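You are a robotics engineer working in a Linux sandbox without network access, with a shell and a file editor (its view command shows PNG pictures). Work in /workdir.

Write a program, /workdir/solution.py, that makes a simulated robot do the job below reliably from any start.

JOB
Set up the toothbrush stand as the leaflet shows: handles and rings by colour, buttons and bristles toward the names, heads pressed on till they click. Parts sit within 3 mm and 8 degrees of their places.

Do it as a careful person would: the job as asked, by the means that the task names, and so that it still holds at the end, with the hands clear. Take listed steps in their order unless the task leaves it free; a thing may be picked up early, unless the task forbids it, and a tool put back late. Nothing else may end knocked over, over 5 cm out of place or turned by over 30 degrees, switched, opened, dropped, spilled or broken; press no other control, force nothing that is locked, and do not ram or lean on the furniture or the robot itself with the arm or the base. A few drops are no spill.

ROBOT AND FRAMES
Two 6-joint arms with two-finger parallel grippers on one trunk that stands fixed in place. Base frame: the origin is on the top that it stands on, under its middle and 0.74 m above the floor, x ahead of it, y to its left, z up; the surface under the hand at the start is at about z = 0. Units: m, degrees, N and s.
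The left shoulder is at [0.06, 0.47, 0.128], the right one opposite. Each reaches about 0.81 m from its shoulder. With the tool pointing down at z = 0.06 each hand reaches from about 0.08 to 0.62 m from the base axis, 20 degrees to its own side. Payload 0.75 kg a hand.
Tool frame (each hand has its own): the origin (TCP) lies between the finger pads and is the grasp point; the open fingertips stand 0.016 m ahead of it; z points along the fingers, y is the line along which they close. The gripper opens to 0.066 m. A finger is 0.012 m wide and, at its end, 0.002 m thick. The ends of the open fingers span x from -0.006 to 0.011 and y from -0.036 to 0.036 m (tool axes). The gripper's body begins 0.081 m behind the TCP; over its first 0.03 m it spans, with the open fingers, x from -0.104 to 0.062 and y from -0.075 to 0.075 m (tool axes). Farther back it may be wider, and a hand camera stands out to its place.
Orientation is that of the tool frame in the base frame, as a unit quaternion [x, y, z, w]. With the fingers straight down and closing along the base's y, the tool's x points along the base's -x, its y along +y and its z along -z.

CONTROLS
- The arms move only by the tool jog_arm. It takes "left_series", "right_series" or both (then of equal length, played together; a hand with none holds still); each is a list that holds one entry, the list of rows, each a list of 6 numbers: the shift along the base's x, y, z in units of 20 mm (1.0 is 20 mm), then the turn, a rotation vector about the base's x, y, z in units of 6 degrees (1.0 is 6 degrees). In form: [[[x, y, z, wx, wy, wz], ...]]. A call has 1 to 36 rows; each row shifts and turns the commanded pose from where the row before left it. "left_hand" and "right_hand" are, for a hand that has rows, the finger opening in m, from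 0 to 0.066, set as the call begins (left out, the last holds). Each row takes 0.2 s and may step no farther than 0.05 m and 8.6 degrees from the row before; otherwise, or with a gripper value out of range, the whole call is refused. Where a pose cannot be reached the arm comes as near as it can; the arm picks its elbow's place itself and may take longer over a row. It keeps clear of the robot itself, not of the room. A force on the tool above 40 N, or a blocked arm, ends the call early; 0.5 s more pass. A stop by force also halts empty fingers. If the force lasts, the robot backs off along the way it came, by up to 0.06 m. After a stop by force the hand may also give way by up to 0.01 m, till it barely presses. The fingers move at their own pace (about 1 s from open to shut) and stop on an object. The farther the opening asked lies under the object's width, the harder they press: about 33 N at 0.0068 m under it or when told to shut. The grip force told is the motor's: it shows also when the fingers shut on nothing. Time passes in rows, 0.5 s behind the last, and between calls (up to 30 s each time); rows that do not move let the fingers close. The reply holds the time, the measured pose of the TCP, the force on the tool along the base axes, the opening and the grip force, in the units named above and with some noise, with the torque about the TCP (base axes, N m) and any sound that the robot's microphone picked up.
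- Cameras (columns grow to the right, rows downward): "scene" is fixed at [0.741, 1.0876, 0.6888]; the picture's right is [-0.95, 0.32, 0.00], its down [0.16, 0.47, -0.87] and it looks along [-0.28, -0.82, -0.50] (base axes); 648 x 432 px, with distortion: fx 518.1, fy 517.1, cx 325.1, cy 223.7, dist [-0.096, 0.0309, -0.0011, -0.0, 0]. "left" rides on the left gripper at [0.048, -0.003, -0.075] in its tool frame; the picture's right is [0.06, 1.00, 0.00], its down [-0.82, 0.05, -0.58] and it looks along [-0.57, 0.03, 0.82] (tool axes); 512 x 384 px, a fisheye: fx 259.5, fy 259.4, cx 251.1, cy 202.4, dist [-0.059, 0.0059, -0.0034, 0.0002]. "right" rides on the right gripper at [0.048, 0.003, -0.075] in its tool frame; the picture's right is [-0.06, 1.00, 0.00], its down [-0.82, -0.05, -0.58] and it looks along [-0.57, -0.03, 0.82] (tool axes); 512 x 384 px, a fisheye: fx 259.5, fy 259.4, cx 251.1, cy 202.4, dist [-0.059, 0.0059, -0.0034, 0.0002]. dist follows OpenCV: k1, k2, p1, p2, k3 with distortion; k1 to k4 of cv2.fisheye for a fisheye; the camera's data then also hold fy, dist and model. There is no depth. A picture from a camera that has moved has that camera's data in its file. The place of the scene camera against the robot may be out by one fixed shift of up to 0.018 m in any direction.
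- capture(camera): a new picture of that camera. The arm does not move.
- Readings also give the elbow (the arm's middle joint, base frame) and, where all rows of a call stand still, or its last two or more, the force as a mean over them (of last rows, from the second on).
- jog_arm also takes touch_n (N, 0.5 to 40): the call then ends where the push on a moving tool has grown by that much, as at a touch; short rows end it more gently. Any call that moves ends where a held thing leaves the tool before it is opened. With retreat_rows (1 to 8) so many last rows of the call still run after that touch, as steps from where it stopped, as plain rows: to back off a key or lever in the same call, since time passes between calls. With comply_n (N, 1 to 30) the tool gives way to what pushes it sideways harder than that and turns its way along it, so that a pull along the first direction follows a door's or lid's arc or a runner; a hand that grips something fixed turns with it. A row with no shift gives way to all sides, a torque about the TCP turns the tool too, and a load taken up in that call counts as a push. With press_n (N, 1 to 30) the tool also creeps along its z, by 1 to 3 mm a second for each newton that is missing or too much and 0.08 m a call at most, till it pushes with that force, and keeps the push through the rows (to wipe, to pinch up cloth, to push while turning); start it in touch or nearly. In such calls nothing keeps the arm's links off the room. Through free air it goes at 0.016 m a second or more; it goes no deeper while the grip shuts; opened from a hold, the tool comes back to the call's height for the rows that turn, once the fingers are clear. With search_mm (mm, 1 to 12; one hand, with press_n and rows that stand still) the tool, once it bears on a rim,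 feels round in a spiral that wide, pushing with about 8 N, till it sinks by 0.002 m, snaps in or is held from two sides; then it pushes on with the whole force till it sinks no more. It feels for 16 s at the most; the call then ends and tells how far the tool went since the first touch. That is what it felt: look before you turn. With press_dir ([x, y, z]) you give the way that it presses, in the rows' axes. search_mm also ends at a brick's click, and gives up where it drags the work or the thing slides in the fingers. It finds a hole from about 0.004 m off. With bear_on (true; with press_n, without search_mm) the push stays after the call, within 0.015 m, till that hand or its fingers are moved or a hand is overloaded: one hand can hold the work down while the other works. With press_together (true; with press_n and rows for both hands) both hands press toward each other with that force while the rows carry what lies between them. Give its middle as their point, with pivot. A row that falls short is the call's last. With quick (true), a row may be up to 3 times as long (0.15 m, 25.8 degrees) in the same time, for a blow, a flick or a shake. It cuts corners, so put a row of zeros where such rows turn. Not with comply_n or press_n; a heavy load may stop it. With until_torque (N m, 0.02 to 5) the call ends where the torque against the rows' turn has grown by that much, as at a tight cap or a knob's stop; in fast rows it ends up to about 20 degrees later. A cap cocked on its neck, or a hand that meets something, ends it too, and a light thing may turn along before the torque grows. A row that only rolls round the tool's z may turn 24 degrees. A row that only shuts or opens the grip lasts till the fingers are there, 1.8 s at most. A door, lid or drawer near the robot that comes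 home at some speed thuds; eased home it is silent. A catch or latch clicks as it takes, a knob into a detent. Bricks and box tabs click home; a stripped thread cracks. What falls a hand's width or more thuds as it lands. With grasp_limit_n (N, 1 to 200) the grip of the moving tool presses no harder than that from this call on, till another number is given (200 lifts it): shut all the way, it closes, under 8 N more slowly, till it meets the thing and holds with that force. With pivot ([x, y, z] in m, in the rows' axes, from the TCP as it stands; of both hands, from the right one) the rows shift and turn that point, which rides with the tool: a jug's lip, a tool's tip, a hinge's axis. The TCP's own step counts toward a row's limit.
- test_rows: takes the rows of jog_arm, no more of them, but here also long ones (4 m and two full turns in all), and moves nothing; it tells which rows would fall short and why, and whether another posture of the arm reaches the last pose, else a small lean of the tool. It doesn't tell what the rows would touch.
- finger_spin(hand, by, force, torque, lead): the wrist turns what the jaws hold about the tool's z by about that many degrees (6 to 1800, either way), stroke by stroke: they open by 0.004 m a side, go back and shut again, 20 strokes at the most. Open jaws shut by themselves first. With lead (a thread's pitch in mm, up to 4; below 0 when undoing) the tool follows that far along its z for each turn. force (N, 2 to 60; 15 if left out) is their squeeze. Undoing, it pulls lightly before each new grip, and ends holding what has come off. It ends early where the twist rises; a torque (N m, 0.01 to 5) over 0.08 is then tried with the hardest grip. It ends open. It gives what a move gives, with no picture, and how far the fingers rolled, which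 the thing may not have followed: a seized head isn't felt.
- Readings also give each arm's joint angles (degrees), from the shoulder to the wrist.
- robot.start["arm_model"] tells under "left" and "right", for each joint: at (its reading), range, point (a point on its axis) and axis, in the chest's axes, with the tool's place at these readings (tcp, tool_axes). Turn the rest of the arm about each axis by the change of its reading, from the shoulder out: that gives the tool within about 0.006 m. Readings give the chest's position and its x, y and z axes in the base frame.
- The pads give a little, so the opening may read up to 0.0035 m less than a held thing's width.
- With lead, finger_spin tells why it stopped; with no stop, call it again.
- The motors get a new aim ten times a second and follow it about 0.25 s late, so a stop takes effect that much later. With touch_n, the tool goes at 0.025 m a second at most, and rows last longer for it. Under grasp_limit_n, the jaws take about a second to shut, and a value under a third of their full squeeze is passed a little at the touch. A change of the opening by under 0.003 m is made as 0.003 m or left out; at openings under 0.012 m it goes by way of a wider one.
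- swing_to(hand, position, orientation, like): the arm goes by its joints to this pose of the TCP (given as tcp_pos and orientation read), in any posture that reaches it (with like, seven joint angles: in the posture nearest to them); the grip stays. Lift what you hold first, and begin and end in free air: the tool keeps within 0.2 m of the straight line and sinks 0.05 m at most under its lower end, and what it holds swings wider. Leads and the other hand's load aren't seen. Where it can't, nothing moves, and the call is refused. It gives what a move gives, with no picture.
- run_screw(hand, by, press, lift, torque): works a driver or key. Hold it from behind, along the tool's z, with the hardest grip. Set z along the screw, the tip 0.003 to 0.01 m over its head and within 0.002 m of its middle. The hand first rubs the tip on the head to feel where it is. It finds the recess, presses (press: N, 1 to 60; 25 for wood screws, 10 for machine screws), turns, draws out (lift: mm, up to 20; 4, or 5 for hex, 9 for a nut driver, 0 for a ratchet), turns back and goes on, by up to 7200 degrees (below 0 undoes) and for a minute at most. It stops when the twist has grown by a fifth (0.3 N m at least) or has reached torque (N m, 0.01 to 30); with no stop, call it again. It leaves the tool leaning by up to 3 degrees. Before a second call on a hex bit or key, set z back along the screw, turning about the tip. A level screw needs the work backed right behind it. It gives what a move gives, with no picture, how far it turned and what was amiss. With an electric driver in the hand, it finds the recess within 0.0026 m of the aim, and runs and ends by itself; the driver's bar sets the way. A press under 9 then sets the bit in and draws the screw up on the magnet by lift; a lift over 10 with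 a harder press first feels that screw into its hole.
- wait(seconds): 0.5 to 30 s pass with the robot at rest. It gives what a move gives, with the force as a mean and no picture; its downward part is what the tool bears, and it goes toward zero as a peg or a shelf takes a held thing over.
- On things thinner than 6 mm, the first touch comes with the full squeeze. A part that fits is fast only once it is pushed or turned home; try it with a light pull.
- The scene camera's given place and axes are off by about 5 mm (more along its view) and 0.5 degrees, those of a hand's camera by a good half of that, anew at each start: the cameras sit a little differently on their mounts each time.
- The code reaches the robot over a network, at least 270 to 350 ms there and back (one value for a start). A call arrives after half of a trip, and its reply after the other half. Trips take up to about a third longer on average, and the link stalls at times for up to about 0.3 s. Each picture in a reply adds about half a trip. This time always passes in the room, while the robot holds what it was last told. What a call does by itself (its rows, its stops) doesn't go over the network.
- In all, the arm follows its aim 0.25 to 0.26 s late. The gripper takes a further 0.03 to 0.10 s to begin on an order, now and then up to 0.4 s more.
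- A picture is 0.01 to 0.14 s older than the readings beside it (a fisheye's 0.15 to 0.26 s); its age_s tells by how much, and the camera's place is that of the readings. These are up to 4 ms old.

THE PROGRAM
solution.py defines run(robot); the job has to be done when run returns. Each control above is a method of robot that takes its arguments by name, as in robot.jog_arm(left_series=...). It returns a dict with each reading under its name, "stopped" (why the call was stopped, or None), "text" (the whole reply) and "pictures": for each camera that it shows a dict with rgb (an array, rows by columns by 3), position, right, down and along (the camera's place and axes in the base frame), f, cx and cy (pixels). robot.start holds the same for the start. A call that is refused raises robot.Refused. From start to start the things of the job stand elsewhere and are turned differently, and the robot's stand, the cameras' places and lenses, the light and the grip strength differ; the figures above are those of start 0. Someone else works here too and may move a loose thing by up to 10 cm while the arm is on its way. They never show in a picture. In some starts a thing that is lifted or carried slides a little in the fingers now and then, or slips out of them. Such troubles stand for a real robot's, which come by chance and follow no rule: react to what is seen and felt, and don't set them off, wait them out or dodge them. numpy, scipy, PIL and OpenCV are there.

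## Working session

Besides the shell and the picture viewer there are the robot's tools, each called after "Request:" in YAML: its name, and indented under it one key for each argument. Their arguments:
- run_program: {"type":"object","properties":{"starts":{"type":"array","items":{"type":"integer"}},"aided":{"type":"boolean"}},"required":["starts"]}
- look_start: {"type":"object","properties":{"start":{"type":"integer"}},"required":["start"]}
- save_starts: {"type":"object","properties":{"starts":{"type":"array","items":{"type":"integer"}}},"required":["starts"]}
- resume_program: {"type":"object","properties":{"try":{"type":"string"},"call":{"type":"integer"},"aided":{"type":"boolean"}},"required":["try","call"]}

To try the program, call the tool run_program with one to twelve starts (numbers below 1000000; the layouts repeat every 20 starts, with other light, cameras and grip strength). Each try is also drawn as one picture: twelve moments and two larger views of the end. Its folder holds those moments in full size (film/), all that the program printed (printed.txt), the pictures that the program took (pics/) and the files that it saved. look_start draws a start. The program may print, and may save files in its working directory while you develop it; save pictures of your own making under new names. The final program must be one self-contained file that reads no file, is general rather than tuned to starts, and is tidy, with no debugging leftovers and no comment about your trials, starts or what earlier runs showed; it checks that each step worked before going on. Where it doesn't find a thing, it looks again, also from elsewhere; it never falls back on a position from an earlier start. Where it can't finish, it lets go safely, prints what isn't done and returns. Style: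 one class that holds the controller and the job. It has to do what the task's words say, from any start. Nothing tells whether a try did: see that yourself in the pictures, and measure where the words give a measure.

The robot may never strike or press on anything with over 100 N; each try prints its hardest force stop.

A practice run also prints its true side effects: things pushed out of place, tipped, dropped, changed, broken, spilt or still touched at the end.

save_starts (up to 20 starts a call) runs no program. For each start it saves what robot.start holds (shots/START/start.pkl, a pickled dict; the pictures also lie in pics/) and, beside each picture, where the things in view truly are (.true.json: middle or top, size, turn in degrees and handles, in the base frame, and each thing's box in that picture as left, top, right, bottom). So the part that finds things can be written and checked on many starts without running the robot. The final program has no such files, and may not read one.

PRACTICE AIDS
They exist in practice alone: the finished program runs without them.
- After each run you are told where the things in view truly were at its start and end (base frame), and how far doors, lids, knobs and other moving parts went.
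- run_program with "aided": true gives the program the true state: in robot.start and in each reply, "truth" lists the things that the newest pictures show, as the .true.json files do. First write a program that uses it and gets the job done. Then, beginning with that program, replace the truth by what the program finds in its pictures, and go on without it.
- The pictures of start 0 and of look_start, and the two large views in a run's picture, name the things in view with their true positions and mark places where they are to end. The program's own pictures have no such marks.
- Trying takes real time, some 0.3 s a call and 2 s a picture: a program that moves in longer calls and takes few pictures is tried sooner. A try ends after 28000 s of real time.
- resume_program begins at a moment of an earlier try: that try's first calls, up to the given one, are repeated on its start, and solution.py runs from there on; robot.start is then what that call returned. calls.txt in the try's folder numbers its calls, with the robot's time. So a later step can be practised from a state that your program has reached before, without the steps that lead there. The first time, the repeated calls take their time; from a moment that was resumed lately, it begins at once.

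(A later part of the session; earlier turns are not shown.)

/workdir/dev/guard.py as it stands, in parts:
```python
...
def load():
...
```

View /workdir/runs/027_start129/film.png

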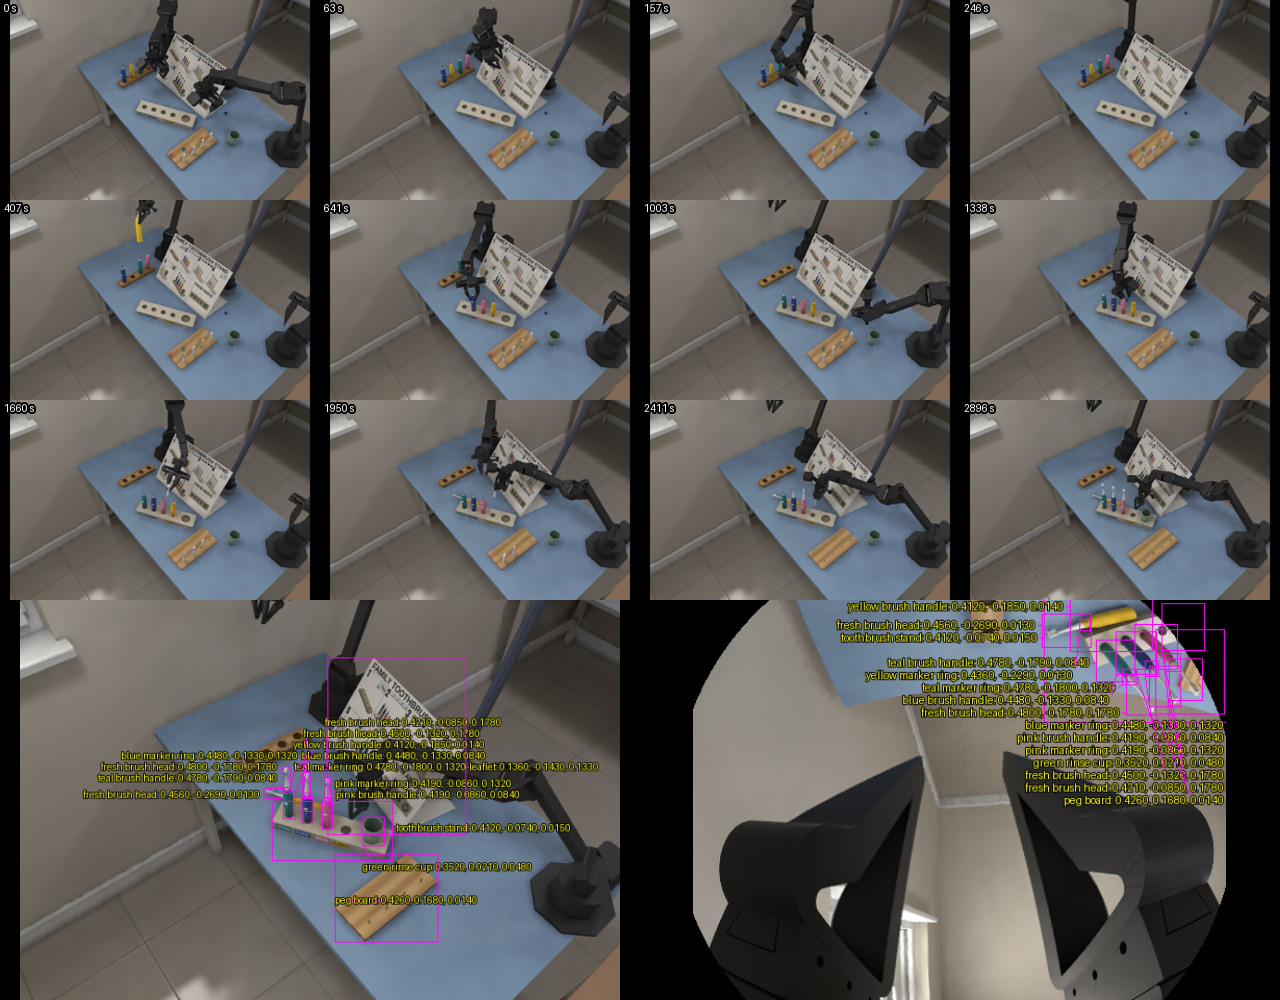

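```bash
cd /workdir && sed -n 366,462p runs/027_start129/trace.txt | cut -c1-260
```

```text
   #138 l stan:F(0.42,1.00,1.00,118,1)e[2,-2,0]y0 boar:F cup:F yhand:F head0:F(0.82,0.47)e[3,-1,0]y1 head1:F head2:F head3:F head0:+4~2.0 head1:-1~2.0 head2:-3~2.0
   in_place head0 False [ 236.5 -127.2    0.2  -29.9] 2 e[3,-1,0]y1
   plan head0 left relay [ 0.34 -0.14] pitch 40 w 0.011 worth 0.88
453 [1203s] pick head0 
   #139 l stan:F(0.33,0.99,1.00,83,2)e[2,-2,0]y0 boar:F head0:F(0.93,0.36)e[3,-1,0]y1 head1:F head2:F head0:-1~2.0
   #140 l stan:F(0.32,0.99,1.00,95,2)e[2,-2,0]y0 boar:F head0:F(0.89,0.99,0.86,98,2)e[3,-1,0]y1 head1:F head2:F
   #141 l stan:F(0.30,0.99,1.00,94,2)e[2,-2,0]y0 boar:F head0:F(0.89,0.96,0.75,101,13)e[3,-1,0]y1 head1:F head2:T
   shut 0.0099 33.0
   #142 l stan:F(0.32,1.00,1.00,89,2)e[2,-2,0]y0 boar:F head0*:F(0.75,0.93,0.83,88,0)e[4,-1,0]y-2q0.65/0.00
   plan head0* left relay [ 0.34 -0.15] pitch 40 w None worth 0.57
464 [1222s] set_down head0* 
   #143 l bhand:F phand:F pring:F head0*:F(0.88,0.97,0.80,85,0)e[2,-2,0]y-3q0.62/0.00
   #144 r stan:F(0.50,1.00,1.00,160,6)e[2,-2,0]y0 boar:T bloc:T thand:F tring:F head0*:F(0.49,0.99,0.86,68,1)e[1,-1,1]y-2q0.84/0.00
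   #145 l phand:F head0*:H()e[2,-2,1]y-2
476 [1263s] let_go head0*  
   #146 l bloc:F bhand:F phand:F pring:F head0:G(1.00,0.14)e[-18,43,34]y-74t0/91
480 [1268s] study head0
   #147 r head0:G(1.00,0.47,0.36,35,-1)e[-18,43,34]y-74t0/91
SETBACK 484 something is not where it was
484 [1277s] recover
484 [1277s] bring head0
   find head0 True 1 score 0.85 [ 0.362 -0.231  0.   ] e[2,-30,34]y88t0/91
484 [1277s] study head0
   #148 r thand:F bhand:F phand:F tring:F bring:F head0:T(0.73,0.81,0.67,29,-1)e[3,-31,34]y88t0/91
   #149 r bloc:F head0:T(1.00,0.77,0.70,45,-1)e[3,-31,34]y88t0/91
   find head0 True 2 score 0.67 [ 0.364 -0.176  0.   ] e[5,19,34]y-76t0/91
   face_head 0.11 e[5,19,34]y-76t0/91
   #150 r leaf:T bloc:T head0:T(1.00,0.69,0.63,62,-1)e[5,19,34]y-76t0/91
   face_head 0.12 e[5,19,34]y-76t0/91
   #151 r bloc:F thand:F phand:F yhand:F tring:F head0:T(0.83,0.65,0.25,29,-1)e[5,19,34]y-76t0/91
   face_head 0.13 e[5,19,34]y-76t0/91
   #152 l stan:T(0.26,1.00,0.52,35,-1)e[2,-2,0]y0 leaf:T bloc:F bhand:F phand:F bring:F pring:F head0:F(0.73,0.24)e[4,23,34]y-92t1/91 head0:+8~2.0
   #153 l leaf:T bloc:F bhand:F phand:F bring:F pring:F head0:T(0.30,0.85)e[4,23,34]y-92t1/91
   #154 l stan:F(0.45,1.00,1.00,114,2)e[2,-2,0]y0 leaf:T bloc:F bhand:F bring:F head0:T(0.96,0.48,0.32,20,-1)e[4,23,34]y-92t1/91
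   #155 l bloc:F thand:F bhand:F phand:F pring:F head0:G(0.74,0.35,0.27,26,-1)e[4,23,34]y-92t1/91
SETBACK 503 something is not where it was
503 [1314s] recover
503 [1314s] bring head0
   find head0 True 2 score 0.82 [ 0.362 -0.16   0.007] e[3,-2,-1]y-40t90/91
503 [1314s] study head0
   #156 r head0:F(1.00,0.91,0.77,124,11)e[5,-1,-1]y-40t92/91
   #157 r bhand:F phand:F bring:F pring:F head0:F(0.84,0.80,0.74,86,2)e[4,-1,-1]y-40t91/91
   in_place head0 False [ 120.6 -130.7   91.3  -72.9] 0 e[4,-1,-1]y-40t91/91
   plan head0 right perch pitch 60 w 0.009 worth -0.36
509 [1338s] pick head0 
   #158 r thand:F bhand:F phand:F bring:F head0:F(1.00,0.73,0.73,80,2)e[5,-1,-1]y-39t91/91
   #159 r bhand:F head0:F(1.00,0.74,0.73,103,2)e[5,-1,-1]y-39t91/91
   #160 r head0:F(1.00,0.73,0.67,120,3)e[5,-2,-1]y-39t92/91
   shut 0.0075 32.9
   #161 r thand:F bhand:F head0*:F()e[5,-1,-3]y9t95/91q0.13/0.72
   plan head0* right perch pitch 63 w None worth 0.50
521 [1362s] fit_in head0*  
   #162 r boar:F bhand:F phand:F yhand:F(0.36,1.00,0.92,79,11)e[2,-1,0]y-0 bring:F pring:F yring:F head0*:F(0.70,0.49,0.66,86,1)e[4,4,0]y141t12/9q0.65/0.00
   #163 r boar:F thand:F bhand:F phand:F yhand:F(0.32,1.00,0.89,71,4)e[2,-1,0]y-0 tring:F bring:F yring:F head0*:F(0.71,0.62,0.69,92,0)e[1,4,0]y141t8/6q0.63/0.00
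   #164 r yhand:H(0.00,0.00)e[2,-1,0]y-0 head0*:F(0.69,0.44,0.69,90,1)e[4,4,0]y141t1/6q0.51/0.00
   #165 l yhand:H(0.00,0.00)e[2,-1,0]y-0 head0*:F()e[3,4,1]y141t6/6q0.62/0.72
   #166 l leaf:T bloc:F yhand:H(0.00,0.00)e[2,-1,0]y-0 head0*:F(0.92,0.86,0.83,109,5)e[3,4,1]y142t6/6q0.82/0.00
533 [1400s] feel_in head0* 
   #167 r boar:T thand:F bhand:F yhand:H(0.00,0.00)e[2,-1,0]y-0 tring:F bring:F head0*:H()e[3,4,2]y142t2/2
      539 touch F0 aside [-0.6  0.8] above 15.4 lean 1.1 yaw 27.8 miss [-0.6  0.8  0.9] [-1.5, -2.6, 0.4] 0.0075
      540 touch F0 aside [1.  2.9] above 14.4 lean 1.5 yaw 28.2 miss [1.6 2.1 4.9] [2.1, 6.7, 3.3] 0.0075
   #168 r boar:F thand:F bhand:F phand:F yhand:H(0.00,0.00)e[2,-3,0]y-0 tring:F bring:F pring:F head0*:H()e[3,4,1]y141t2/2
      542 touch F0 aside [-0.3  2.4] above 21.2 lean 1.5 yaw 29.0 miss [-1.2 -0.7 -3.3] [-1.0, 1.3, -4.8] 0.0075
SETBACK 542 the head does not go home
542 [1420s] recover
543 [1422s] bring head0*
   plan head0* right perch pitch 59 w None worth 0.50
543 [1424s] fit_in head0*  
   #169 r boar:F thand:F bhand:F phand:F yhand:H(0.00,0.00)e[16,38,-21]y-11t0/3 tring:F bring:F pring:F head0*:F(0.70,0.56,0.60,79,3)e[2,4,2]y141t5/5q0.55/0.00
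   #170 r boar:F bhand:F phand:F yhand:H(0.45,0.00)e[67,-20,9]y-26t0/14 bring:F pring:F head0*:F(0.66,0.96,0.69,91,5)e[0,5,0]y142t11/11q0.66/0.00
   #171 r stan:F(0.38,1.00,1.00,119,4)e[2,-2,0]y0 yhand:H(0.00,0.00)e[-57,-38,-78]y138t0/81 head0*:F(0.55,0.97,0.75,104,4)e[5,-4,0]y89t84/84q0.64/0.00
   #172 r boar:F thand:F bhand:F yhand:H(0.22,0.00)e[14,57,-21]y-17t0/11 tring:F bring:F head0*:T(0.69,0.72,0.56,73,-1)e[0,3,1]y140t6/8q0.53/0.00
   #173 r stan:F(0.41,0.89,0.95,116,2)e[2,-2,0]y0 boar:T thand:F bhand:F phand:F yhand:H(0.33,0.00)e[-9,146,-7]y-52t0/35 tring:F pring:F head0*:F(0.62,0.95,0.72,93,10)e[-2,0,2]y134t33/36q0.69/0.00
   #174 r stan:F(0.24,0.80,0.69,57,2)e[2,-2,0]y0 bloc:T yhand:H(0.41,0.00)e[68,-89,-4]y112t0/69 head0*:F(0.54,0.80,0.76,104,3)e[6,-1,0]y110t68/70q0.68/0.00
SETBACK 556 the yellow handle cannot be made out
556 [1493s] recover
556 [1493s] bring head0*
556 [1493s] confirm stan
   #175 r stan:F(0.31,0.66,0.81,82,3)e[2,-2,0]y0 bloc:T head0*:F(0.51,0.97,0.62,83,4)e[6,-1,1]y118t60/62q0.61/0.00
   find yhand False 14 score 0.33 [ 0.392 -0.042  0.01 ] 
   find yhand False 14 score 0.33 [ 0.392 -0.042  0.01 ] 
   find yhand False 14 score 0.36 [ 0.392 -0.042  0.01 ] 
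   TEXT 561 ['heard: thud', 'stopped in row 36 (right hand): the held thing left the tool; the commanded pose is now the measured one']
SETBACK 561 the right arm was stopped: stopped in row 36 (right hand): the held thing left the tool; the commanded pose is now the measured one
561 [1535s] recover
562 [1536s] bring head0
   find yhand True 1 score 0.75 [ 0.385 -0.131  0.   ] e[-27,54,60]y95t0/90
   find head0 False 1 score 0.51 [ 0.015 -0.134  0.   ] 
   find yhand True 1 score 0.75 [ 0.385 -0.131  0.   ] e[-27,54,60]y95t0/90
   find head0 False 1 score 0.51 [ 0.015 -0.134  0.   ] 
   find head0 False 2 score 0.53 [ 0.015 -0.134  0.   ] 
SETBACK 575 the left arm did not arrive
575 [1583s] put_aside head0
575 [1583s] bring head1
   find head0 False 3 score 0.56 [ 0.015 -0.134  0.   ] 
   find head0 False 4 score 0.58 [ 0.015 -0.134  0.   ] 
   find head0 True 5 score 0.75 [ 0.102 -0.158  0.004] e[-380,114,20]y-129t40/90
```

```bash
cd /workdir && cat src/50_motion.py src/55_looking.py
```

```text
    # ------------------------------------------------------------ keeping clear

    def distances(self, hand, points, skip=(), skim=np.inf, beside=PARKED):
        """How far points are from the table, all on it and the other arm in the posture beside.

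        A flat top more than skim under a point does not count.
        """
        opening = self.arms[OTHER[hand]].opening if self.arms[OTHER[hand]].load else OPEN
        balls = [POST_BALLS, np.vstack(self.robot_balls(OTHER[hand], beside, opening)) + [0, 0, 0, 0.01]]
        height = points[..., 2]
        room = np.where(height > skim, 1, height)
        for thing in self.things:
            if thing in skip or any(one.hand == hand for one in [thing] + self.bases(thing)):
                continue
            if thing.kind in SLABS:
                size = SLABS[thing.kind]
                room = np.minimum(room, np.where(height - size[2] > skim, 1, box_distance(points, thing.T, size * [0.5, 0.5, 1])))
            elif thing.kind == 'leaflet':
                room = np.minimum(room, solid_distance(points, carry(thing.T, LEAFLET_BULK)) - 0.005)
            if thing.kind in PART_BALLS or thing.kind == 'board':
                balls.append(self.balls_of(thing))
        return np.minimum(room, ball_distance(points, np.vstack(balls)))

    def clearance(self, hand, q, opening, load=None, skip=(), grasping=False, beside=PARKED):
        """The least distance from the arm in postures q to anything else.

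        load is (kind, pose in the tool's frame) of what it carries. When grasping, the fingertips
        may skim the table and the slabs.
        """
        q = np.atleast_2d(q)
        balls = tool_balls(opening)
        if load:
            balls = np.vstack([balls, np.c_[carry(load[1], PART_BALLS[load[0]][:, :3]), PART_BALLS[load[0]][:, 3]]])
        tool, (upper, fore) = carry(forward(hand, q), balls[:, :3]), arm_balls(hand, q)
        points = np.concatenate([tool, upper, fore], 1)
        radii = np.r_[balls[:, 3], np.full(points.shape[1] - len(balls), LINK_RADIUS)]
        skim = np.where(grasping & (radii < 0.007), radii - 0.002, np.inf)
        from_base = np.linalg.norm(points[..., :2] - SHOULDER[hand][:2], axis=-1)
        ends = np.minimum(points[..., 1] - self.table[0, 1], self.table[1, 1] - points[..., 1]) + self.overhang
        unseen = np.where((from_base > 0.15) & (self.ceiling > 0), points[..., 2] - self.ceiling, 1)
        room = np.min([self.distances(hand, points, skip, skim, beside), ends, unseen], 0)
        # The robot guards against meeting itself by its own readings, and with a margin.
        read = carry(forward(hand, q - self.arms[hand].error[OFFSETS]), balls[:, :3])
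        upper_arm = np.linalg.norm(tool[:, :, None] - upper[:, None], axis=-1).min(-1) - LINK_RADIUS
        itself = np.minimum(upper_arm - 0.019, base_distance(read - SHOULDER[hand] * [1, 1, 0]) - 0.017) - balls[:, 3]
        return np.nan_to_num(np.minimum((room - radii).min(1), 2 * itself.min(1)), nan=-1)

    def ease(self, hand, q):
        """How far postures are from the joints' ends, from singular ones and from those that could not be reached."""
        barred = np.min([np.abs(q[..., :len(one)] - one).max(-1) - 8 * DEG for one in self.arms[hand].barred + [[np.inf]]], 0)
        q = q - self.arms[hand].error[OFFSETS]
        low = np.maximum(JOINT_RANGE[0] + 6 * DEG, np.array([-180, -180, 24, -180, 14, -180]) * DEG)
        high = JOINT_RANGE[1] - np.array([6, 5, 8, 6, 7, 6]) * DEG
        out = about(1, q[..., 1])[..., 0, :] @ UPPER_ARM + FOREARM * np.sin(q[..., 1] + q[..., 2])
        return np.nan_to_num(np.min([np.minimum(q - low, high - q).min(-1), (out - 0.1) / FOREARM, barred], 0), nan=-1)

    def load_of(self, hand):
        thing = self.arms[hand].load
        return (thing.kind, thing.T) if thing else None

    def route(self, hand, goal):
        """Postures that lead from here to the posture goal through free air, or None; the way that it came is one choice."""
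        start, weights = self.true_joints(hand), np.array([0.5, 0.5, 0.35, 0.12, 0.15, 0.06])

        def room(q):
            return self.clearance(hand, q, self.arms[hand].opening, self.load_of(hand), beside=self.arms[OTHER[hand]].q)

        def through(corners):
            legs = [np.linspace(a, b, int(np.linalg.norm((b - a) * weights) / 0.012) + 2)[1:]
                    for a, b in zip([start] + corners, corners + [goal])]
            return np.vstack(legs)

        def shortfall(path):
            gone = np.cumsum(np.linalg.norm(np.diff(np.vstack([start, path]), axis=0) * weights, axis=1))
            wanted = np.minimum(np.minimum(ends[0] - 0.003 + 0.15 * gone, ends[1] - 0.003 + 0.15 * (gone[-1] - gone)), 0.03)
            return max((wanted - room(path)).max(), min(least_ease, 0) - 2 * DEG - self.ease(hand, path).min())

        def raised(q, lift):
            for inward in (0, 0.4, 0.8, 1.2):
                T = forward(hand, q)
                back = unit((SHOULDER[hand] - T[:3, 3]) * [1, 1, 0])
                above = backward(hand, shifted(T, lift * (UP + inward * back)))
                if self.ease(hand, above) > -3 * DEG:
                    return [above]
            return []

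        options = [raised(start, a) * (a > 0) + raised(goal, b) * (b > 0) for a, b in (
            (0, 0), (0.05, 0), (0, 0.05), (0.05, 0.05), (0.12, 0.05), (0.05, 0.12), (0.12, 0.12), (0.2, 0.1),
            (0.1, 0.2), (0.2, 0.2), (0.28, 0.28))]
        trail = self.arms[hand].trail
        options += [trail[::-1][:n] + raised(goal, 0.1) for n in range(2, len(trail) + 1)]
        random, ends, least_ease = self.random, room([start, goal]), self.ease(hand, np.array([start, goal])).min() - DEG
        for _ in range(150):
            middle = start + (goal - start) * random.uniform(0, 1, 6)
            middle[1:3] = random.uniform([-50, 45], [15, 100]) * DEG
            middle[4] = random.uniform(30, 100) * DEG
            options.append(raised(start, random.uniform(0.02, 0.15)) + [middle] + raised(goal, random.uniform(0.02, 0.15)))
        best = (0.012, None, None)
        for corners in options:
            path = through(corners)
            lacking = shortfall(path)
            if lacking < best[0] and room(path).min() > min(0.006, ends.min() - 0.004):
                best = (lacking, path, corners)
            if best[0] <= 0:
                break
        if best[1] is not None:
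            trail[:] = (trail + [start] + best[2] + [goal])[-16:]
        return best[1]

    # ------------------------------------------------------------ moving

    @staticmethod
    def friction(hand, q):
        """Half the band within which each joint's command may move without moving the joint."""
        return FRICTION + FRICTION_PER_LOAD * np.abs(weight_torque(hand, q))

    def send(self, hand, aims, pace=0.04, rest=2, **options):
        """Plays commanded poses as rows, no row longer than pace."""
        arm, rows = self.arms[hand], []
        for aim in aims:
            d = gap(arm.aim, aim)
            n = int(max(np.linalg.norm(d[:3]) / pace, np.linalg.norm(d[3:]) / (8 * DEG))) + 1
            rows += [(d / n / np.array([0.02] * 3 + [6 * DEG] * 3)).tolist()] * n
            arm.aim = aim
        rows += [[0.0] * 6] * rest
        for i in range(0, len(rows), 36):
            try:
                self.take_reading(self.robot.jog_arm(**{hand + '_series': [rows[i:i + 36]]}, **options))
            except self.robot.Refused as refusal:
                self.guess_aim(hand)
                raise Setback(f'a move was refused: {refusal}')
            stopped = self.reading['stopped']
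            if stopped:
                self.guess_aim(hand)
                arm.aim = self.read_pose(hand)
                self.overhang -= 0.015 * ('arm on something' in stopped and abs(self.reading[hand + '_elbow'][1]) > 0.5)
                raise Setback(f'the {hand} arm was stopped: {stopped}')
            if 'out of reach' in self.reading['text']:
                arm.barred += [self.posture_for(hand, arm.aim)] * (len(rows) > rest)
                self.guess_aim(hand)
                raise Setback(f'the {hand} arm fell short')
            if self.has_dropped(hand):
                raise Setback(f'the {arm.load.name} slipped out')

    def guess_aim(self, hand):
        """Takes the commanded pose to be the one that holds the arm where it is, and learns its lag anew."""
        arm = self.arms[hand]
        arm.aim = forward(hand, arm.q - SAG * weight_torque(hand, arm.q))
        arm.lag, arm.doubt = np.tile([0.0, 1.0], (6, 1)), np.tile(np.diag([DEG ** 2, 0.3 ** 2]), (6, 1, 1))

    def has_dropped(self, hand):
        arm = self.arms[hand]
        return bool(arm.load) and (arm.opening < 0.003 or 'left the tool' in str(self.reading['stopped']))

    def follow(self, hand, path, pace=0.04, touching=False, push=np.zeros(6), **options):
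        """Leads the joints along true postures, making up for their sag and their friction.

        push holds further torques for the joints. Unless the tool is touching something, what the
        joints then fall short by is learnt for the next move.
        """
        arm = self.arms[hand]
        before = last = arm.q
        way, aims = np.zeros(6), []
        for true in path:
            q = true - self.joint_error(hand, true)
            moving = np.abs(q - last) > 0.02 * DEG
            way, last = np.where(moving, np.sign(q - last), way), np.where(moving, q, last)
            friction = self.friction(hand, q)
            lead = arm.lag[:, 0] + arm.lag[:, 1] * friction * way + SAG * (push - weight_torque(hand, q))
            aims.append(forward(hand, q + lead))
        self.send(hand, aims, pace, **options)
        if not touching:
            short, moved = q - arm.q, arm.q - before
            if np.abs(short).max() > 8 * DEG:
                self.guess_aim(hand)
                raise Setback(f'the {hand} arm did not arrive')
            slipped = np.sign(moved) * ((way == 0) & (np.abs(moved) > 0.3 * DEG))
            slope = np.c_[np.abs(way + slipped), friction * (way + slipped)]
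            arm.doubt += np.diag([0.012 * np.abs(moved).max() + 0.03 * DEG, 0.02]) ** 2
            spread = np.einsum('jab,jb->ja', arm.doubt, slope)
            gain = spread / ((spread * slope).sum(1) + self.scatter(hand, q) ** 2)[:, None]
            arm.lag = arm.lag + gain * (short - arm.lag[:, 1] * friction * slipped)[:, None]
            arm.doubt -= gain[:, :, None] * spread[:, None]

    def scatter(self, hand, q):
        """How far from its aim each joint comes to rest by chance."""
        return 0.08 * DEG + 0.2 * self.friction(hand, q)

    def posture_for(self, hand, T):
        """The true posture near the present one that puts the tool at T."""
        return joints_near(hand, nudged(T, -self.arms[hand].error[WANDER]), self.true_joints(hand))

    def line(self, hand, T, point=PAD, step=0.004, force=0.0, **options):
        """Moves the tool straight to T, there to push down with the given force.

        Each joint that moves adds scatter, so those that would help less than that in bringing the
        given point of the tool to its place are held still.
        """
        here, start = self.tool(hand), self.true_joints(hand)
        d = gap(here, T)
        n = int(max(np.linalg.norm(d[:3]) / step, np.linalg.norm(d[3:]) / (2 * DEG))) + 1
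        parts = np.r_[0.1, np.arange(1, n + 1)] / n if n > 1 else np.ones(1)
        path = np.array([self.posture_for(hand, nudged(here, d * part)) for part in parts])
        J = lever(T[:3, :3] @ point) @ jacobian(hand, path[-1])
        matters = J * np.array([1, 1, 0.3, 0.03, 0.03, 0.02])[:, None]
        noise = np.square(matters * self.scatter(hand, start)).sum(0)
        options_of_joints = []
        for used in JOINT_SETS:
            change = (start - path[-1]) * ~used
            change[used] = np.linalg.lstsq(matters[:, used], -matters @ change, rcond=None)[0]
            options_of_joints.append((np.square(matters @ change).sum() + noise[used].sum(), used, change))
        _, used, change = min(options_of_joints, key=lambda option: option[0])
        path = np.where(used, path + parts[:, None] * change, start)
        self.follow(hand, path, push=-force * J[2], **options)

    def miss(self, hand, T, point=PAD):
        """How far the given point of the tool is from where it is at pose T."""
        return carry(self.tool(hand), point) - carry(T, point)

    def settle(self, hand, T, point=PAD, tolerance=0.0004, tries=4):
        """Brings the tool to T, till the given point of it is over its place within tolerance."""
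        arm = self.arms[hand]
        lag, held_up = arm.lag, True
        for attempt in range(tries):
            off = np.linalg.norm(self.miss(hand, T, point) * [1, 1, 0.3])
            if off < tolerance * (1 + attempt / tries) and np.linalg.norm(gap(self.tool(hand), T)[3:]) < 1.5 * DEG:
                return
            self.line(hand, T, point)
            held_up &= self.miss(hand, T, point)[2] > 0.004
        if held_up:
            arm.lag = lag
            raise Setback(f'something is in the {hand} hand\'s way')

    def travel(self, hand, T):
        goal = backward(hand, T)
        if self.ease(hand, goal) < -4.5 * DEG:
            raise Setback(f'out of the {hand} arm\'s reach')
        self.go_to_posture(hand, goal)

    def go_to_posture(self, hand, goal):
        path = self.route(hand, goal)
        if path is None:
            self.arms[hand].barred += [goal[:3]] * (goal is not PARKED)
            raise Setback(f'no free way for the {hand} arm')
        self.go_along(hand, path)

    def go_along(self, hand, path):
        load = self.arms[hand].load
        if load and load.kind == 'head':
            load.unsure = True
        keep = np.unique(np.r_[np.arange(1, len(path), 2), len(path) - 2, len(path) - 1].clip(0))
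        self.follow(hand, path[keep], rest=3)

    def fingers(self, hand, opening, force=200):
        self.send(hand, [], rest=6, grasp_limit_n=force, **{hand + '_hand': float(np.clip(opening, 0, OPEN))})

    # ------------------------------------------------------------ choosing where to look from

    def beside(self, hand):
        """The posture of the other arm while this one looks: it makes way unless it holds something."""
        other = self.arms[OTHER[hand]]
        return other.q if other.load else PARKED

    def sight(self, hand, cameras, points, skip=()):
        """Which of the points the hand's camera would see from each of these poses."""
        view = self.arms[hand].view
        self.aim_view(view)
        mask, load = self.hand_mask(view, self.arms[hand].opening), self.load_of(hand)
        if load:
            balls = PART_BALLS[load[0]]
            self.draw_balls(mask, view, np.c_[carry(view.T @ inverse(self.mount(hand)) @ load[1], balls[:, :3]), balls[:, 3]])
        clear = cv2.erode(1 - mask.astype(np.float32), np.ones((25, 25)), borderValue=0)
        seen = sample(clear, pixels(view, carry(inverse(cameras), points))) > 0.5
        i, j = np.nonzero(seen)
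        toward = cameras[i, :3, 3] - points[j]
        far, gone = np.linalg.norm(toward, axis=1), np.full(len(i), 0.004)
        for _ in range(12 if len(i) else 0):
            room = self.distances(hand, points[j] + toward * (gone / far)[:, None], skip, beside=self.beside(hand))
            seen[i, j] &= room > 0
            gone = np.minimum(gone + np.maximum(room, 0.006), far)
        return seen

    def viewpoints(self, hand, points, span, near=None, views=(), skip=(), normals=None):
        """The best postures from which the camera sees the points, and otherwise than in views.

        They are close to the posture near, if one is given, and face the points' normals, if they have any.
        """
        n, random, mount = 4500, self.random, self.mount(hand)
        home = self.true_joints(hand) if near is None else near
        R = hand_axes(random.uniform(-np.pi, np.pi, n), random.uniform(-35, 65, n) * DEG) @ about(0, random.normal(0, 0.2, n))
        R[::4] = Rotation.from_rotvec(random.normal(0, 0.2, (len(R[::4]), 3))).as_matrix() @ forward(hand, home)[:3, :3]
        ray = unit(np.c_[random.uniform(-0.5, 0.5, n), random.uniform(-0.55, -0.15, n), np.ones(n)]) @ mount[:3, :3].T
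        reach = np.einsum('nij,nj->ni', R, mount[:3, 3] + ray * random.uniform(*span, (n, 1)))
        aimed = random.integers(len(points), size=n)
        tools = pose(points[aimed] - reach, R)
        cameras, q = tools @ mount, backward(hand, tools)
        toward = cameras[:, None, :3, 3] - points
        worth = np.exp(-(0.3 if near is None else 1) * np.linalg.norm((q - home) * [1, 1, 1, 0.6, 0.6, 0.3], axis=1))
        worth = worth[:, None] / (0.1 + np.linalg.norm(toward, axis=-1))
        toward = unit(toward)
        if normals is not None:
            worth = worth * np.clip((toward * normals).sum(-1) - 0.6, 0, 0.35)
        for view in views:
            shown = sample(1 - view.blocked.astype(np.float32), project(view, points)) > 0.5
            worth = worth * (1 - 0.8 * shown * np.maximum((toward * unit(view.T[:3, 3] - points)).sum(-1), 0) ** 4)
        order = np.flatnonzero((self.ease(hand, q) > 0) & (worth.sum(1) > 0))
        order = order[np.argsort(-worth[order].sum(1) * random.uniform(0.4, 1, len(order)))][:400]
        if len(order):
            room = self.clearance(hand, q[order], self.arms[hand].opening, self.load_of(hand), beside=self.beside(hand))
            order = order[room > 0.02][:60]
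        if not len(order):
            return []
        worth = (worth[order] * self.sight(hand, cameras[order], points, skip)).sum(1)
        return q[order[np.argsort(-worth)[:min(3, (worth > 0).sum())]]]

    def look(self, hand, points, span, **wishes):
        """Goes to a good viewpoint and takes a picture; None where there is none."""
        for q in self.viewpoints(hand, points, span, **wishes):
            if self.beside(hand) is PARKED:
                self.park(OTHER[hand])
            path = self.route(hand, q)
            if path is not None:
                self.go_along(hand, path)
                return self.capture(hand)
        return None

    def park(self, hand):
        if np.abs(self.true_joints(hand) - PARKED).max() > 5 * DEG:
            self.go_to_posture(hand, PARKED)

    def rise(self, hand, height):
        """Lifts the tool straight up to this height, leaning it outward as far as its reach asks."""
        tool = self.tool(hand)
        axis = np.cross(unit((tool[:3, 3] - SHOULDER[hand]) * [1, 1, 0]), UP)
        lifted = [nudged(tool, np.r_[max(height - tool[2, 3], 0) * UP, axis * lean]) for lean in np.arange(0, 50, 5) * DEG]
        ease = self.ease(hand, backward(hand, np.array(lifted)))
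        self.line(hand, lifted[np.minimum(ease, 0).argmax()], step=0.02)

    def table_points(self, spacing, margin=0.03):
        x, y = (np.arange(low + margin, high - margin, spacing) for low, high in self.table.T)
        return np.stack(np.meshgrid(x, y, [0.015]), -1).reshape(-1, 3)
```

```bash
cd /workdir && cat dev/lib.py | head -100; cat /tmp/v.py; python3 - <<'EOF'
import pickle,numpy as np
log=pickle.load(open('runs/027_start129/log.pkl','rb'))
for i in list(range(466,480))+list(range(536,563)):
    n,kw,r,_=log[i]
    T=r.get('truth',[])
    s=''
    for t in T:
        if t['name'].startswith('yellow brush') or (t['name'].endswith('head') and t['centre'][1]<0.1) or t['name']=='leaflet': s+=' %s%s t%s y%s'%(t['name'][:3],t['centre'],t['tilt'],t['yaw'])
    print(i+1,n[:4],[k for k in kw if 'series' in k or 'hand' in k or k=='camera'][:2],r.get('left_gripper_width'),r.get('right_gripper_width'),s)
EOF
```

```text
import os,sys,pickle,json,glob,time
import numpy as np
_src=''.join(open(f).read() for f in sorted(glob.glob('/workdir/src/*.py')))+open('/workdir/dev/aid.py').read().replace("open('trace.txt', 'w')","sys.stdout")
_f='/tmp/_sol%d.py'%(hash(_src)%1000*0+os.getpid()%4); open(_f,'w').write(_src)
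exec(compile(_src,_f,'exec'))
def start_of(i): return pickle.load(open(f'/workdir/shots/{i}/start.pkl','rb'))
def truth_of(i,cams=('scene','left','right')):
    out=[]
    for c in cams:
        for t in json.load(open(f'/workdir/shots/{i}/pics/000_{c}.true.json'))['things']:
            if not any(t['name']==o['name'] and t['centre']==o['centre'] for o in out): out.append(t)
    return out
def job_of(i):
    class R: start=start_of(i); Refused=Exception
    return ToothbrushJob(R)
def save(path,img): cv2.imwrite(path,np.clip(img,0,255).astype(np.uint8)[...,::-1])
def tile(ims,c):
    h=max(i.shape[0] for i in ims); w=max(i.shape[1] for i in ims)
    ims=[np.pad(i,((0,h-i.shape[0]),(0,w-i.shape[1]),(0,0))) for i in ims]
    ims+= [np.zeros_like(ims[0])]*(-len(ims)%c)
    return np.vstack([np.hstack(ims[k:k+c]) for k in range(0,len(ims),c)])
def label(im,s):
    im=np.ascontiguousarray(np.clip(im,0,255).astype(np.uint8)); cv2.putText(im,str(s),(3,13),0,.45,(255,255,0),1,cv2.LINE_AA); return im
def shot_view(s):
    v=Record(name=s['cam'],image=s['image'].astype(np.float32),T=s['T'],focal=s['focal'],centre=s['centre'],dist=s['dist'],fisheye=s['fisheye'])
    v.blocked=np.zeros(v.image.shape[:2],np.uint8); v.depth=v.blocked+9.; return v
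def zoom(v,c,half,z,pts=()):
    x0,y0=int(c[0]-half[0]),int(c[1]-half[1])
    M=np.array([[z,0,-x0*z+(z-1)/2],[0,z,-y0*z+(z-1)/2]],float)
    im=cv2.warpAffine(np.clip(v.image,0,255).astype(np.uint8),M,(int(2*half[0]*z),int(2*half[1]*z)),flags=cv2.INTER_CUBIC)
    for uv,col in pts:
        for p in np.reshape(uv,(-1,2)):
            q=M@np.r_[p,1]
            if np.abs(q).max()<5000: cv2.circle(im,(int(q[0]*8),int(q[1]*8)),8,col,-1,cv2.LINE_AA,3)
    return im
def outline_px(v,kind,T,px=2.5):
    eye=carry(inverse(T),v.T[:3,3]); return project(v,carry(T,outline(kind,eye,px*np.linalg.norm(eye)/v.focal[0])[0]))
def rect(v,T,half,z0,z1,res,grid=.005,facing=None):
    eye=carry(inverse(T),v.T[:3,3]); b=np.arctan2(eye[1],eye[0]) if facing is None else facing; side=np.array([-np.sin(b),np.cos(b),0])
    u=np.arange(-half,half,res); z=np.arange(z1,z0,-res)
    im=sample(v.image,project(v,carry(T,u[None,:,None]*side+z[:,None,None]*UP))); im=np.ascontiguousarray(np.clip(im*255/np.percentile(im,99.5),0,255).astype(np.uint8))
    for k in np.arange(np.ceil(z0/grid),z1/grid):
        r=int(round((z1-k*grid)/res)); im[min(r,len(im)-1),::4]=(255,0,0)
        if k%2==0: cv2.putText(im,'%d'%round(k*grid*1e3),(0,r),0,.4,(255,255,0))
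    for k in np.arange(-2,3): 
        c=int(round((half+k*grid)/res))
        if 0<=c<im.shape[1]: im[::4,c]=(255,0,0)
    return im
def shots(run): return pickle.load(open(f'/workdir/runs/{run}/log.pkl','rb'))['shots']
def fake_job(s):
    """a job whose arm stands as in this shot, with exact camera"""
    job=job_of(8); h=s['cam']; a=job.arms[h]; a.q=backward(h,s['tool']); a.opening=s['opening']; a.mount=inverse(s['tool'])@s['T']
    job.arms[HANDS[h=='left']].q=PARKED; job.covariance*=1e-3; T=s['T']
    v=job.new_view(h,dict(rgb=s['image'],position=T[:3,3],right=T[:3,0],down=T[:3,1],along=T[:3,2],f=s['focal'][0],fy=s['focal'][1],cx=s['centre'][0],cy=s['centre'][1],dist=s['dist'],model='fisheye'))
    return job,v
def kind_name(n): return n.split()[-1]
RECS=sorted(glob.glob('/workdir/runs/01[46]_start*/rec.pkl'))
def merged(lists):
    out=[]
    for L in lists:
        for t in L:
            if kind_of(t) and not any(t['name']==o['name'] and np.linalg.norm(np.subtract(t['centre'],o['centre']))<.01 for o in out): out.append(t)
    return out
def layout_truth(i):
    L=[truth_of(k) for k in (i%20,i%20+40)]
    for f in RECS:
        if int(f.split('start')[1].split('/')[0])%20==i%20: d=pickle.load(open(f,'rb')); L+=[x['truth'] for x in d['rec']]
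    return merged(L)
def rec_job(f):
    d=pickle.load(open(f,'rb'))
    class R: start=d['start']; Refused=Exception
    return ToothbrushJob(R),d['rec']
def replay(job,x):
    for h,(q,o) in x['stances'].items(): job.arms[h].q,job.arms[h].opening=q,o
    return job.new_view(x['cam'],x['picture'])
LT=pickle.load(open('/workdir/dev/layouts.pkl','rb'))
def true_things(i):
    j=job_of(8); j.things=[]; from_truth(j,LT[i%20]); return j.things
def err(t,T,i):
    c=carry(T,[0,0,LENGTH.get(t.kind,0)/2]); L=[o for o in true_things(i) if o.name==t.name]
    if not L: return 'tilt %.0f at %s (no truth)'%(tilt_of(T)/DEG,c.round(3))
    o=min(L,key=lambda o:np.linalg.norm((o.T[:3,3]-c)[:2])); y=wrap(yaw_of(T)-yaw_of(o.T))
    if t.kind in('block','board'): y=wrap(2*y)/2
    return '%.0fmm'%(np.linalg.norm((o.T[:3,3]-c)[:2])*1e3)+(' y%.0f'%(y/DEG) if t.kind not in PROFILES else ' t%.0f'%(tilt_of(T)/DEG)*int(tilt_of(T)>0))
def draw_things(job,v,z=1):
    pts=[]
    for t in job.things:
        if t.lost: continue
        if t.kind=='leaflet': pts.append((project(v,carry(t.T,np.vstack([stroke(a,b,.01)[0] for a,b in zip(LEAFLET,np.roll(LEAFLET,1,0))]))),(255,0,0)))
        else: pts.append((outline_px(v,t.kind,job.where(t),4),(255,0,0) if t.kind in SLABS else (0,255,0)))
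    h,w=v.image.shape[:2]; return zoom(v,(w/2,h/2),(w/2,h/2),z,pts)
def restore(run,n):
    """job and view at picture n of a run (state as it was just after the capture)"""
    S=pickle.load(open(f'/workdir/runs/{run}/states/{n:03d}.pkl','rb'))
    job=job_of(8); job.__dict__.update(S['state']); job.views=[]; job.overhang=.04; job.setbacks=0; [setattr(t,"steady",getattr(t,"steady",0)) for t in job.things]; [setattr(a,k,getattr(a,k,[])) for a in (*job.arms.values(),job.scene) for k in ("trail","barred","blues")]; [setattr(t,k,getattr(t,k,False)) for t in job.things for k in ("excused","unsure","tries")]
    for a in job.arms.values(): a.view=None
    pic=dict(S['picture']); pic['rgb']=cv2.imdecode(pic['rgb'],1)
    v=job.new_view(S['cam'],pic); job.truth=S['truth']; return job,v
import sys; exec(open('/workdir/dev/lib.py').read())
run=sys.argv[1]; ims=[]
for n in sys.argv[2:]:
    job,v=restore(run,int(n)); ims.append(label(draw_things(job,v,1),n))
save('/tmp/v.png',tile(ims,min(3,len(ims))))
467 capt ['camera'] None None  yel[0.39, -0.041, 0.084] t0 y122.0 fre[0.341, -0.151, 0.085] t0 y18.0 lea[0.171, -0.138, 0.133] t0 y92.0
468 jog_ ['right_series'] 0.0099 0.0366  yel[0.39, -0.041, 0.084] t0 y122.0 fre[0.341, -0.151, 0.085] t0 y17.0 lea[0.171, -0.138, 0.133] t0 y92.0
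469 capt ['camera'] None None  yel[0.39, -0.041, 0.084] t0 y122.0 fre[0.341, -0.151, 0.085] t0 y17.0 lea[0.171, -0.138, 0.133] t0 y92.0
470 jog_ ['right_series'] 0.0099 0.0366  yel[0.39, -0.041, 0.084] t0 y122.0 fre[0.341, -0.151, 0.085] t0 y17.0 lea[0.171, -0.138, 0.133] t0 y92.0
471 jog_ ['right_series'] 0.0099 0.0366  yel[0.39, -0.041, 0.084] t0 y122.0 fre[0.341, -0.151, 0.085] t0 y17.0 lea[0.171, -0.138, 0.133] t0 y92.0
472 jog_ ['left_series'] 0.0099 0.0366  yel[0.39, -0.041, 0.084] t0 y122.0 fre[0.339, -0.15, 0.052] t1 y17.0 lea[0.171, -0.138, 0.133] t0 y92.0
473 capt ['camera'] None None  yel[0.39, -0.041, 0.084] t0 y122.0 fre[0.339, -0.15, 0.052] t1 y17.0 lea[0.171, -0.138, 0.133] t0 y92.0
474 jog_ ['left_series'] 0.0099 0.0366  yel[0.39, -0.041, 0.084] t0 y122.0 fre[0.341, -0.152, 0.05] t2 y17.0 lea[0.171, -0.138, 0.133] t0 y92.0
475 jog_ ['left_series'] 0.0099 0.0366  yel[0.39, -0.041, 0.084] t0 y122.0 fre[0.339, -0.15, 0.045] t1 y17.0 lea[0.171, -0.138, 0.133] t0 y92.0
476 jog_ ['left_series'] 0.0099 0.0366  yel[0.39, -0.041, 0.084] t0 y122.0 fre[0.34, -0.152, 0.04] t1 y17.0 lea[0.171, -0.138, 0.133] t0 y92.0
477 jog_ ['left_series'] 0.0099 0.0366  yel[0.39, -0.041, 0.084] t0 y122.0 fre[0.34, -0.152, 0.04] t1 y17.0 lea[0.171, -0.138, 0.133] t0 y92.0
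478 jog_ ['left_series', 'left_hand'] 0.0298 0.0366  yel[0.39, -0.041, 0.084] t0 y122.0 fre[0.36, -0.198, 0.006] t91 y89.0 lea[0.171, -0.138, 0.133] t0 y92.0
479 jog_ ['left_series'] 0.0298 0.0366  yel[0.39, -0.041, 0.084] t0 y122.0 fre[0.36, -0.198, 0.006] t91 y89.0 lea[0.171, -0.138, 0.133] t0 y92.0
480 capt ['camera'] None None  yel[0.39, -0.041, 0.084] t0 y122.0 fre[0.36, -0.198, 0.006] t91 y89.0 lea[0.171, -0.138, 0.133] t0 y92.0
537 jog_ ['right_series'] 0.0298 0.0075  yel[0.39, -0.041, 0.084] t0 y122.0 fre[0.389, -0.044, 0.199] t1 y8.0 lea[0.171, -0.138, 0.133] t0 y92.0
538 jog_ ['right_series'] 0.0298 0.0075  yel[0.39, -0.041, 0.084] t0 y122.0 fre[0.389, -0.044, 0.199] t1 y8.0 lea[0.171, -0.138, 0.133] t0 y92.0
539 jog_ ['right_series'] 0.0298 0.0075  yel[0.389, -0.041, 0.084] t1 y122.0 fre[0.389, -0.043, 0.193] t0 y8.0 lea[0.171, -0.138, 0.133] t0 y92.0
540 jog_ ['right_series'] 0.0298 0.0075  yel[0.39, -0.039, 0.084] t1 y122.0 fre[0.39, -0.041, 0.192] t2 y9.0 lea[0.171, -0.138, 0.133] t0 y92.0
541 capt ['camera'] None None  yel[0.39, -0.039, 0.084] t1 y122.0 fre[0.39, -0.041, 0.192] t2 y9.0 lea[0.171, -0.138, 0.133] t0 y92.0
542 jog_ ['right_series'] 0.0298 0.0075  yel[0.39, -0.04, 0.092] t1 y123.0 fre[0.389, -0.042, 0.199] t2 y10.0 lea[0.171, -0.138, 0.133] t0 y92.0
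543 jog_ ['right_series'] 0.0298 0.0075  yel[0.39, -0.041, 0.119] t1 y122.0 fre[0.389, -0.043, 0.226] t1 y9.0 lea[0.171, -0.138, 0.133] t0 y92.0
544 jog_ ['right_series'] 0.0298 0.0075  yel[0.376, -0.08, 0.105] t3 y133.0 fre[0.382, -0.078, 0.203] t5 y21.0 lea[0.171, -0.138, 0.133] t0 y92.0
545 capt ['camera'] None None  yel[0.376, -0.08, 0.105] t3 y133.0 fre[0.382, -0.078, 0.203] t5 y21.0 lea[0.171, -0.138, 0.133] t0 y92.0
546 jog_ ['right_series'] 0.0298 0.0075  yel[0.325, -0.022, 0.075] t14 y148.0 fre[0.334, -0.004, 0.172] t11 y36.0 lea[0.171, -0.138, 0.133] t0 y92.0
547 capt ['camera'] None None  yel[0.325, -0.022, 0.075] t14 y148.0 fre[0.334, -0.004, 0.172] t11 y36.0 lea[0.171, -0.138, 0.133] t0 y92.0
548 jog_ ['right_series'] 0.0298 0.0075  yel[0.449, -0.004, 0.162] t81 y-16.0 fre[0.407, -0.093, 0.174] t84 y-38.0 lea[0.171, -0.138, 0.133] t0 y92.0
549 capt ['camera'] None None  yel[0.449, -0.004, 0.162] t81 y-16.0 fre[0.407, -0.093, 0.174] t84 y-39.0 lea[0.171, -0.138, 0.133] t0 y92.0
550 jog_ ['right_series'] 0.0298 0.0075  yel[0.378, -0.099, 0.105] t11 y139.0 fre[0.383, -0.084, 0.197] t8 y29.0 lea[0.171, -0.138, 0.133] t0 y92.0
551 capt ['camera'] None None  yel[0.378, -0.099, 0.105] t11 y139.0 fre[0.383, -0.084, 0.197] t8 y29.0 lea[0.171, -0.138, 0.133] t0 y92.0
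552 jog_ ['right_series'] 0.0298 0.0075  yel[0.401, -0.188, 0.091] t35 y174.0 fre[0.444, -0.152, 0.166] t36 y75.0 lea[0.171, -0.138, 0.133] t0 y92.0
553 capt ['camera'] None None  yel[0.401, -0.188, 0.091] t35 y174.0 fre[0.444, -0.152, 0.166] t36 y75.0 lea[0.171, -0.138, 0.133] t0 y92.0
554 jog_ ['right_series'] 0.0298 0.0075  yel[0.244, -0.109, 0.36] t63 y74.0 fre[0.309, -0.163, 0.402] t64 y5.0 lea[0.171, -0.138, 0.133] t0 y92.0
555 jog_ ['right_series'] 0.0298 0.0075  yel[0.324, 0.048, 0.088] t69 y10.0 fre[0.309, -0.04, 0.121] t70 y-47.0 lea[0.171, -0.138, 0.133] t0 y92.0
556 capt ['camera'] None None  yel[0.324, 0.047, 0.088] t69 y10.0 fre[0.309, -0.04, 0.121] t70 y-47.0 lea[0.171, -0.138, 0.133] t0 y92.0
557 jog_ ['right_series'] 0.0298 0.0075  yel[0.352, 0.038, 0.112] t60 y27.0 fre[0.347, -0.044, 0.156] t62 y-42.0 lea[0.171, -0.138, 0.133] t0 y92.0
558 capt ['camera'] None None  yel[0.352, 0.038, 0.112] t60 y27.0 fre[0.347, -0.044, 0.156] t62 y-42.0 lea[0.171, -0.138, 0.133] t0 y92.0
559 jog_ ['right_series'] 0.0298 0.0075  yel[0.249, -0.294, 0.146] t18 y130.0 fre[0.278, -0.284, 0.234] t21 y22.0 lea[0.161, -0.139, 0.133] t0 y90.0
560 capt ['camera'] None None  yel[0.249, -0.295, 0.146] t18 y130.0 fre[0.278, -0.284, 0.234] t21 y22.0 lea[0.161, -0.139, 0.133] t0 y90.0
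561 jog_ ['right_series'] 0.0298 0.0  yel[0.412, -0.185, 0.014] t90 y28.0 fre[0.455, -0.269, 0.013] t90 y30.0 lea[0.083, -0.136, 0.152] t14 y79.0
562 jog_ ['right_series', 'right_hand'] 0.0298 0.0197  yel[0.412, -0.185, 0.014] t90 y28.0 fre[0.455, -0.269, 0.013] t90 y30.0 lea[0.078, -0.135, 0.154] t16 y78.0
563 jog_ ['right_series'] 0.0298 0.0201  yel[0.412, -0.185, 0.014] t90 y28.0 fre[0.455, -0.269, 0.013] t90 y30.0 lea[0.117, -0.144, 0.133] t0 y78.0
```

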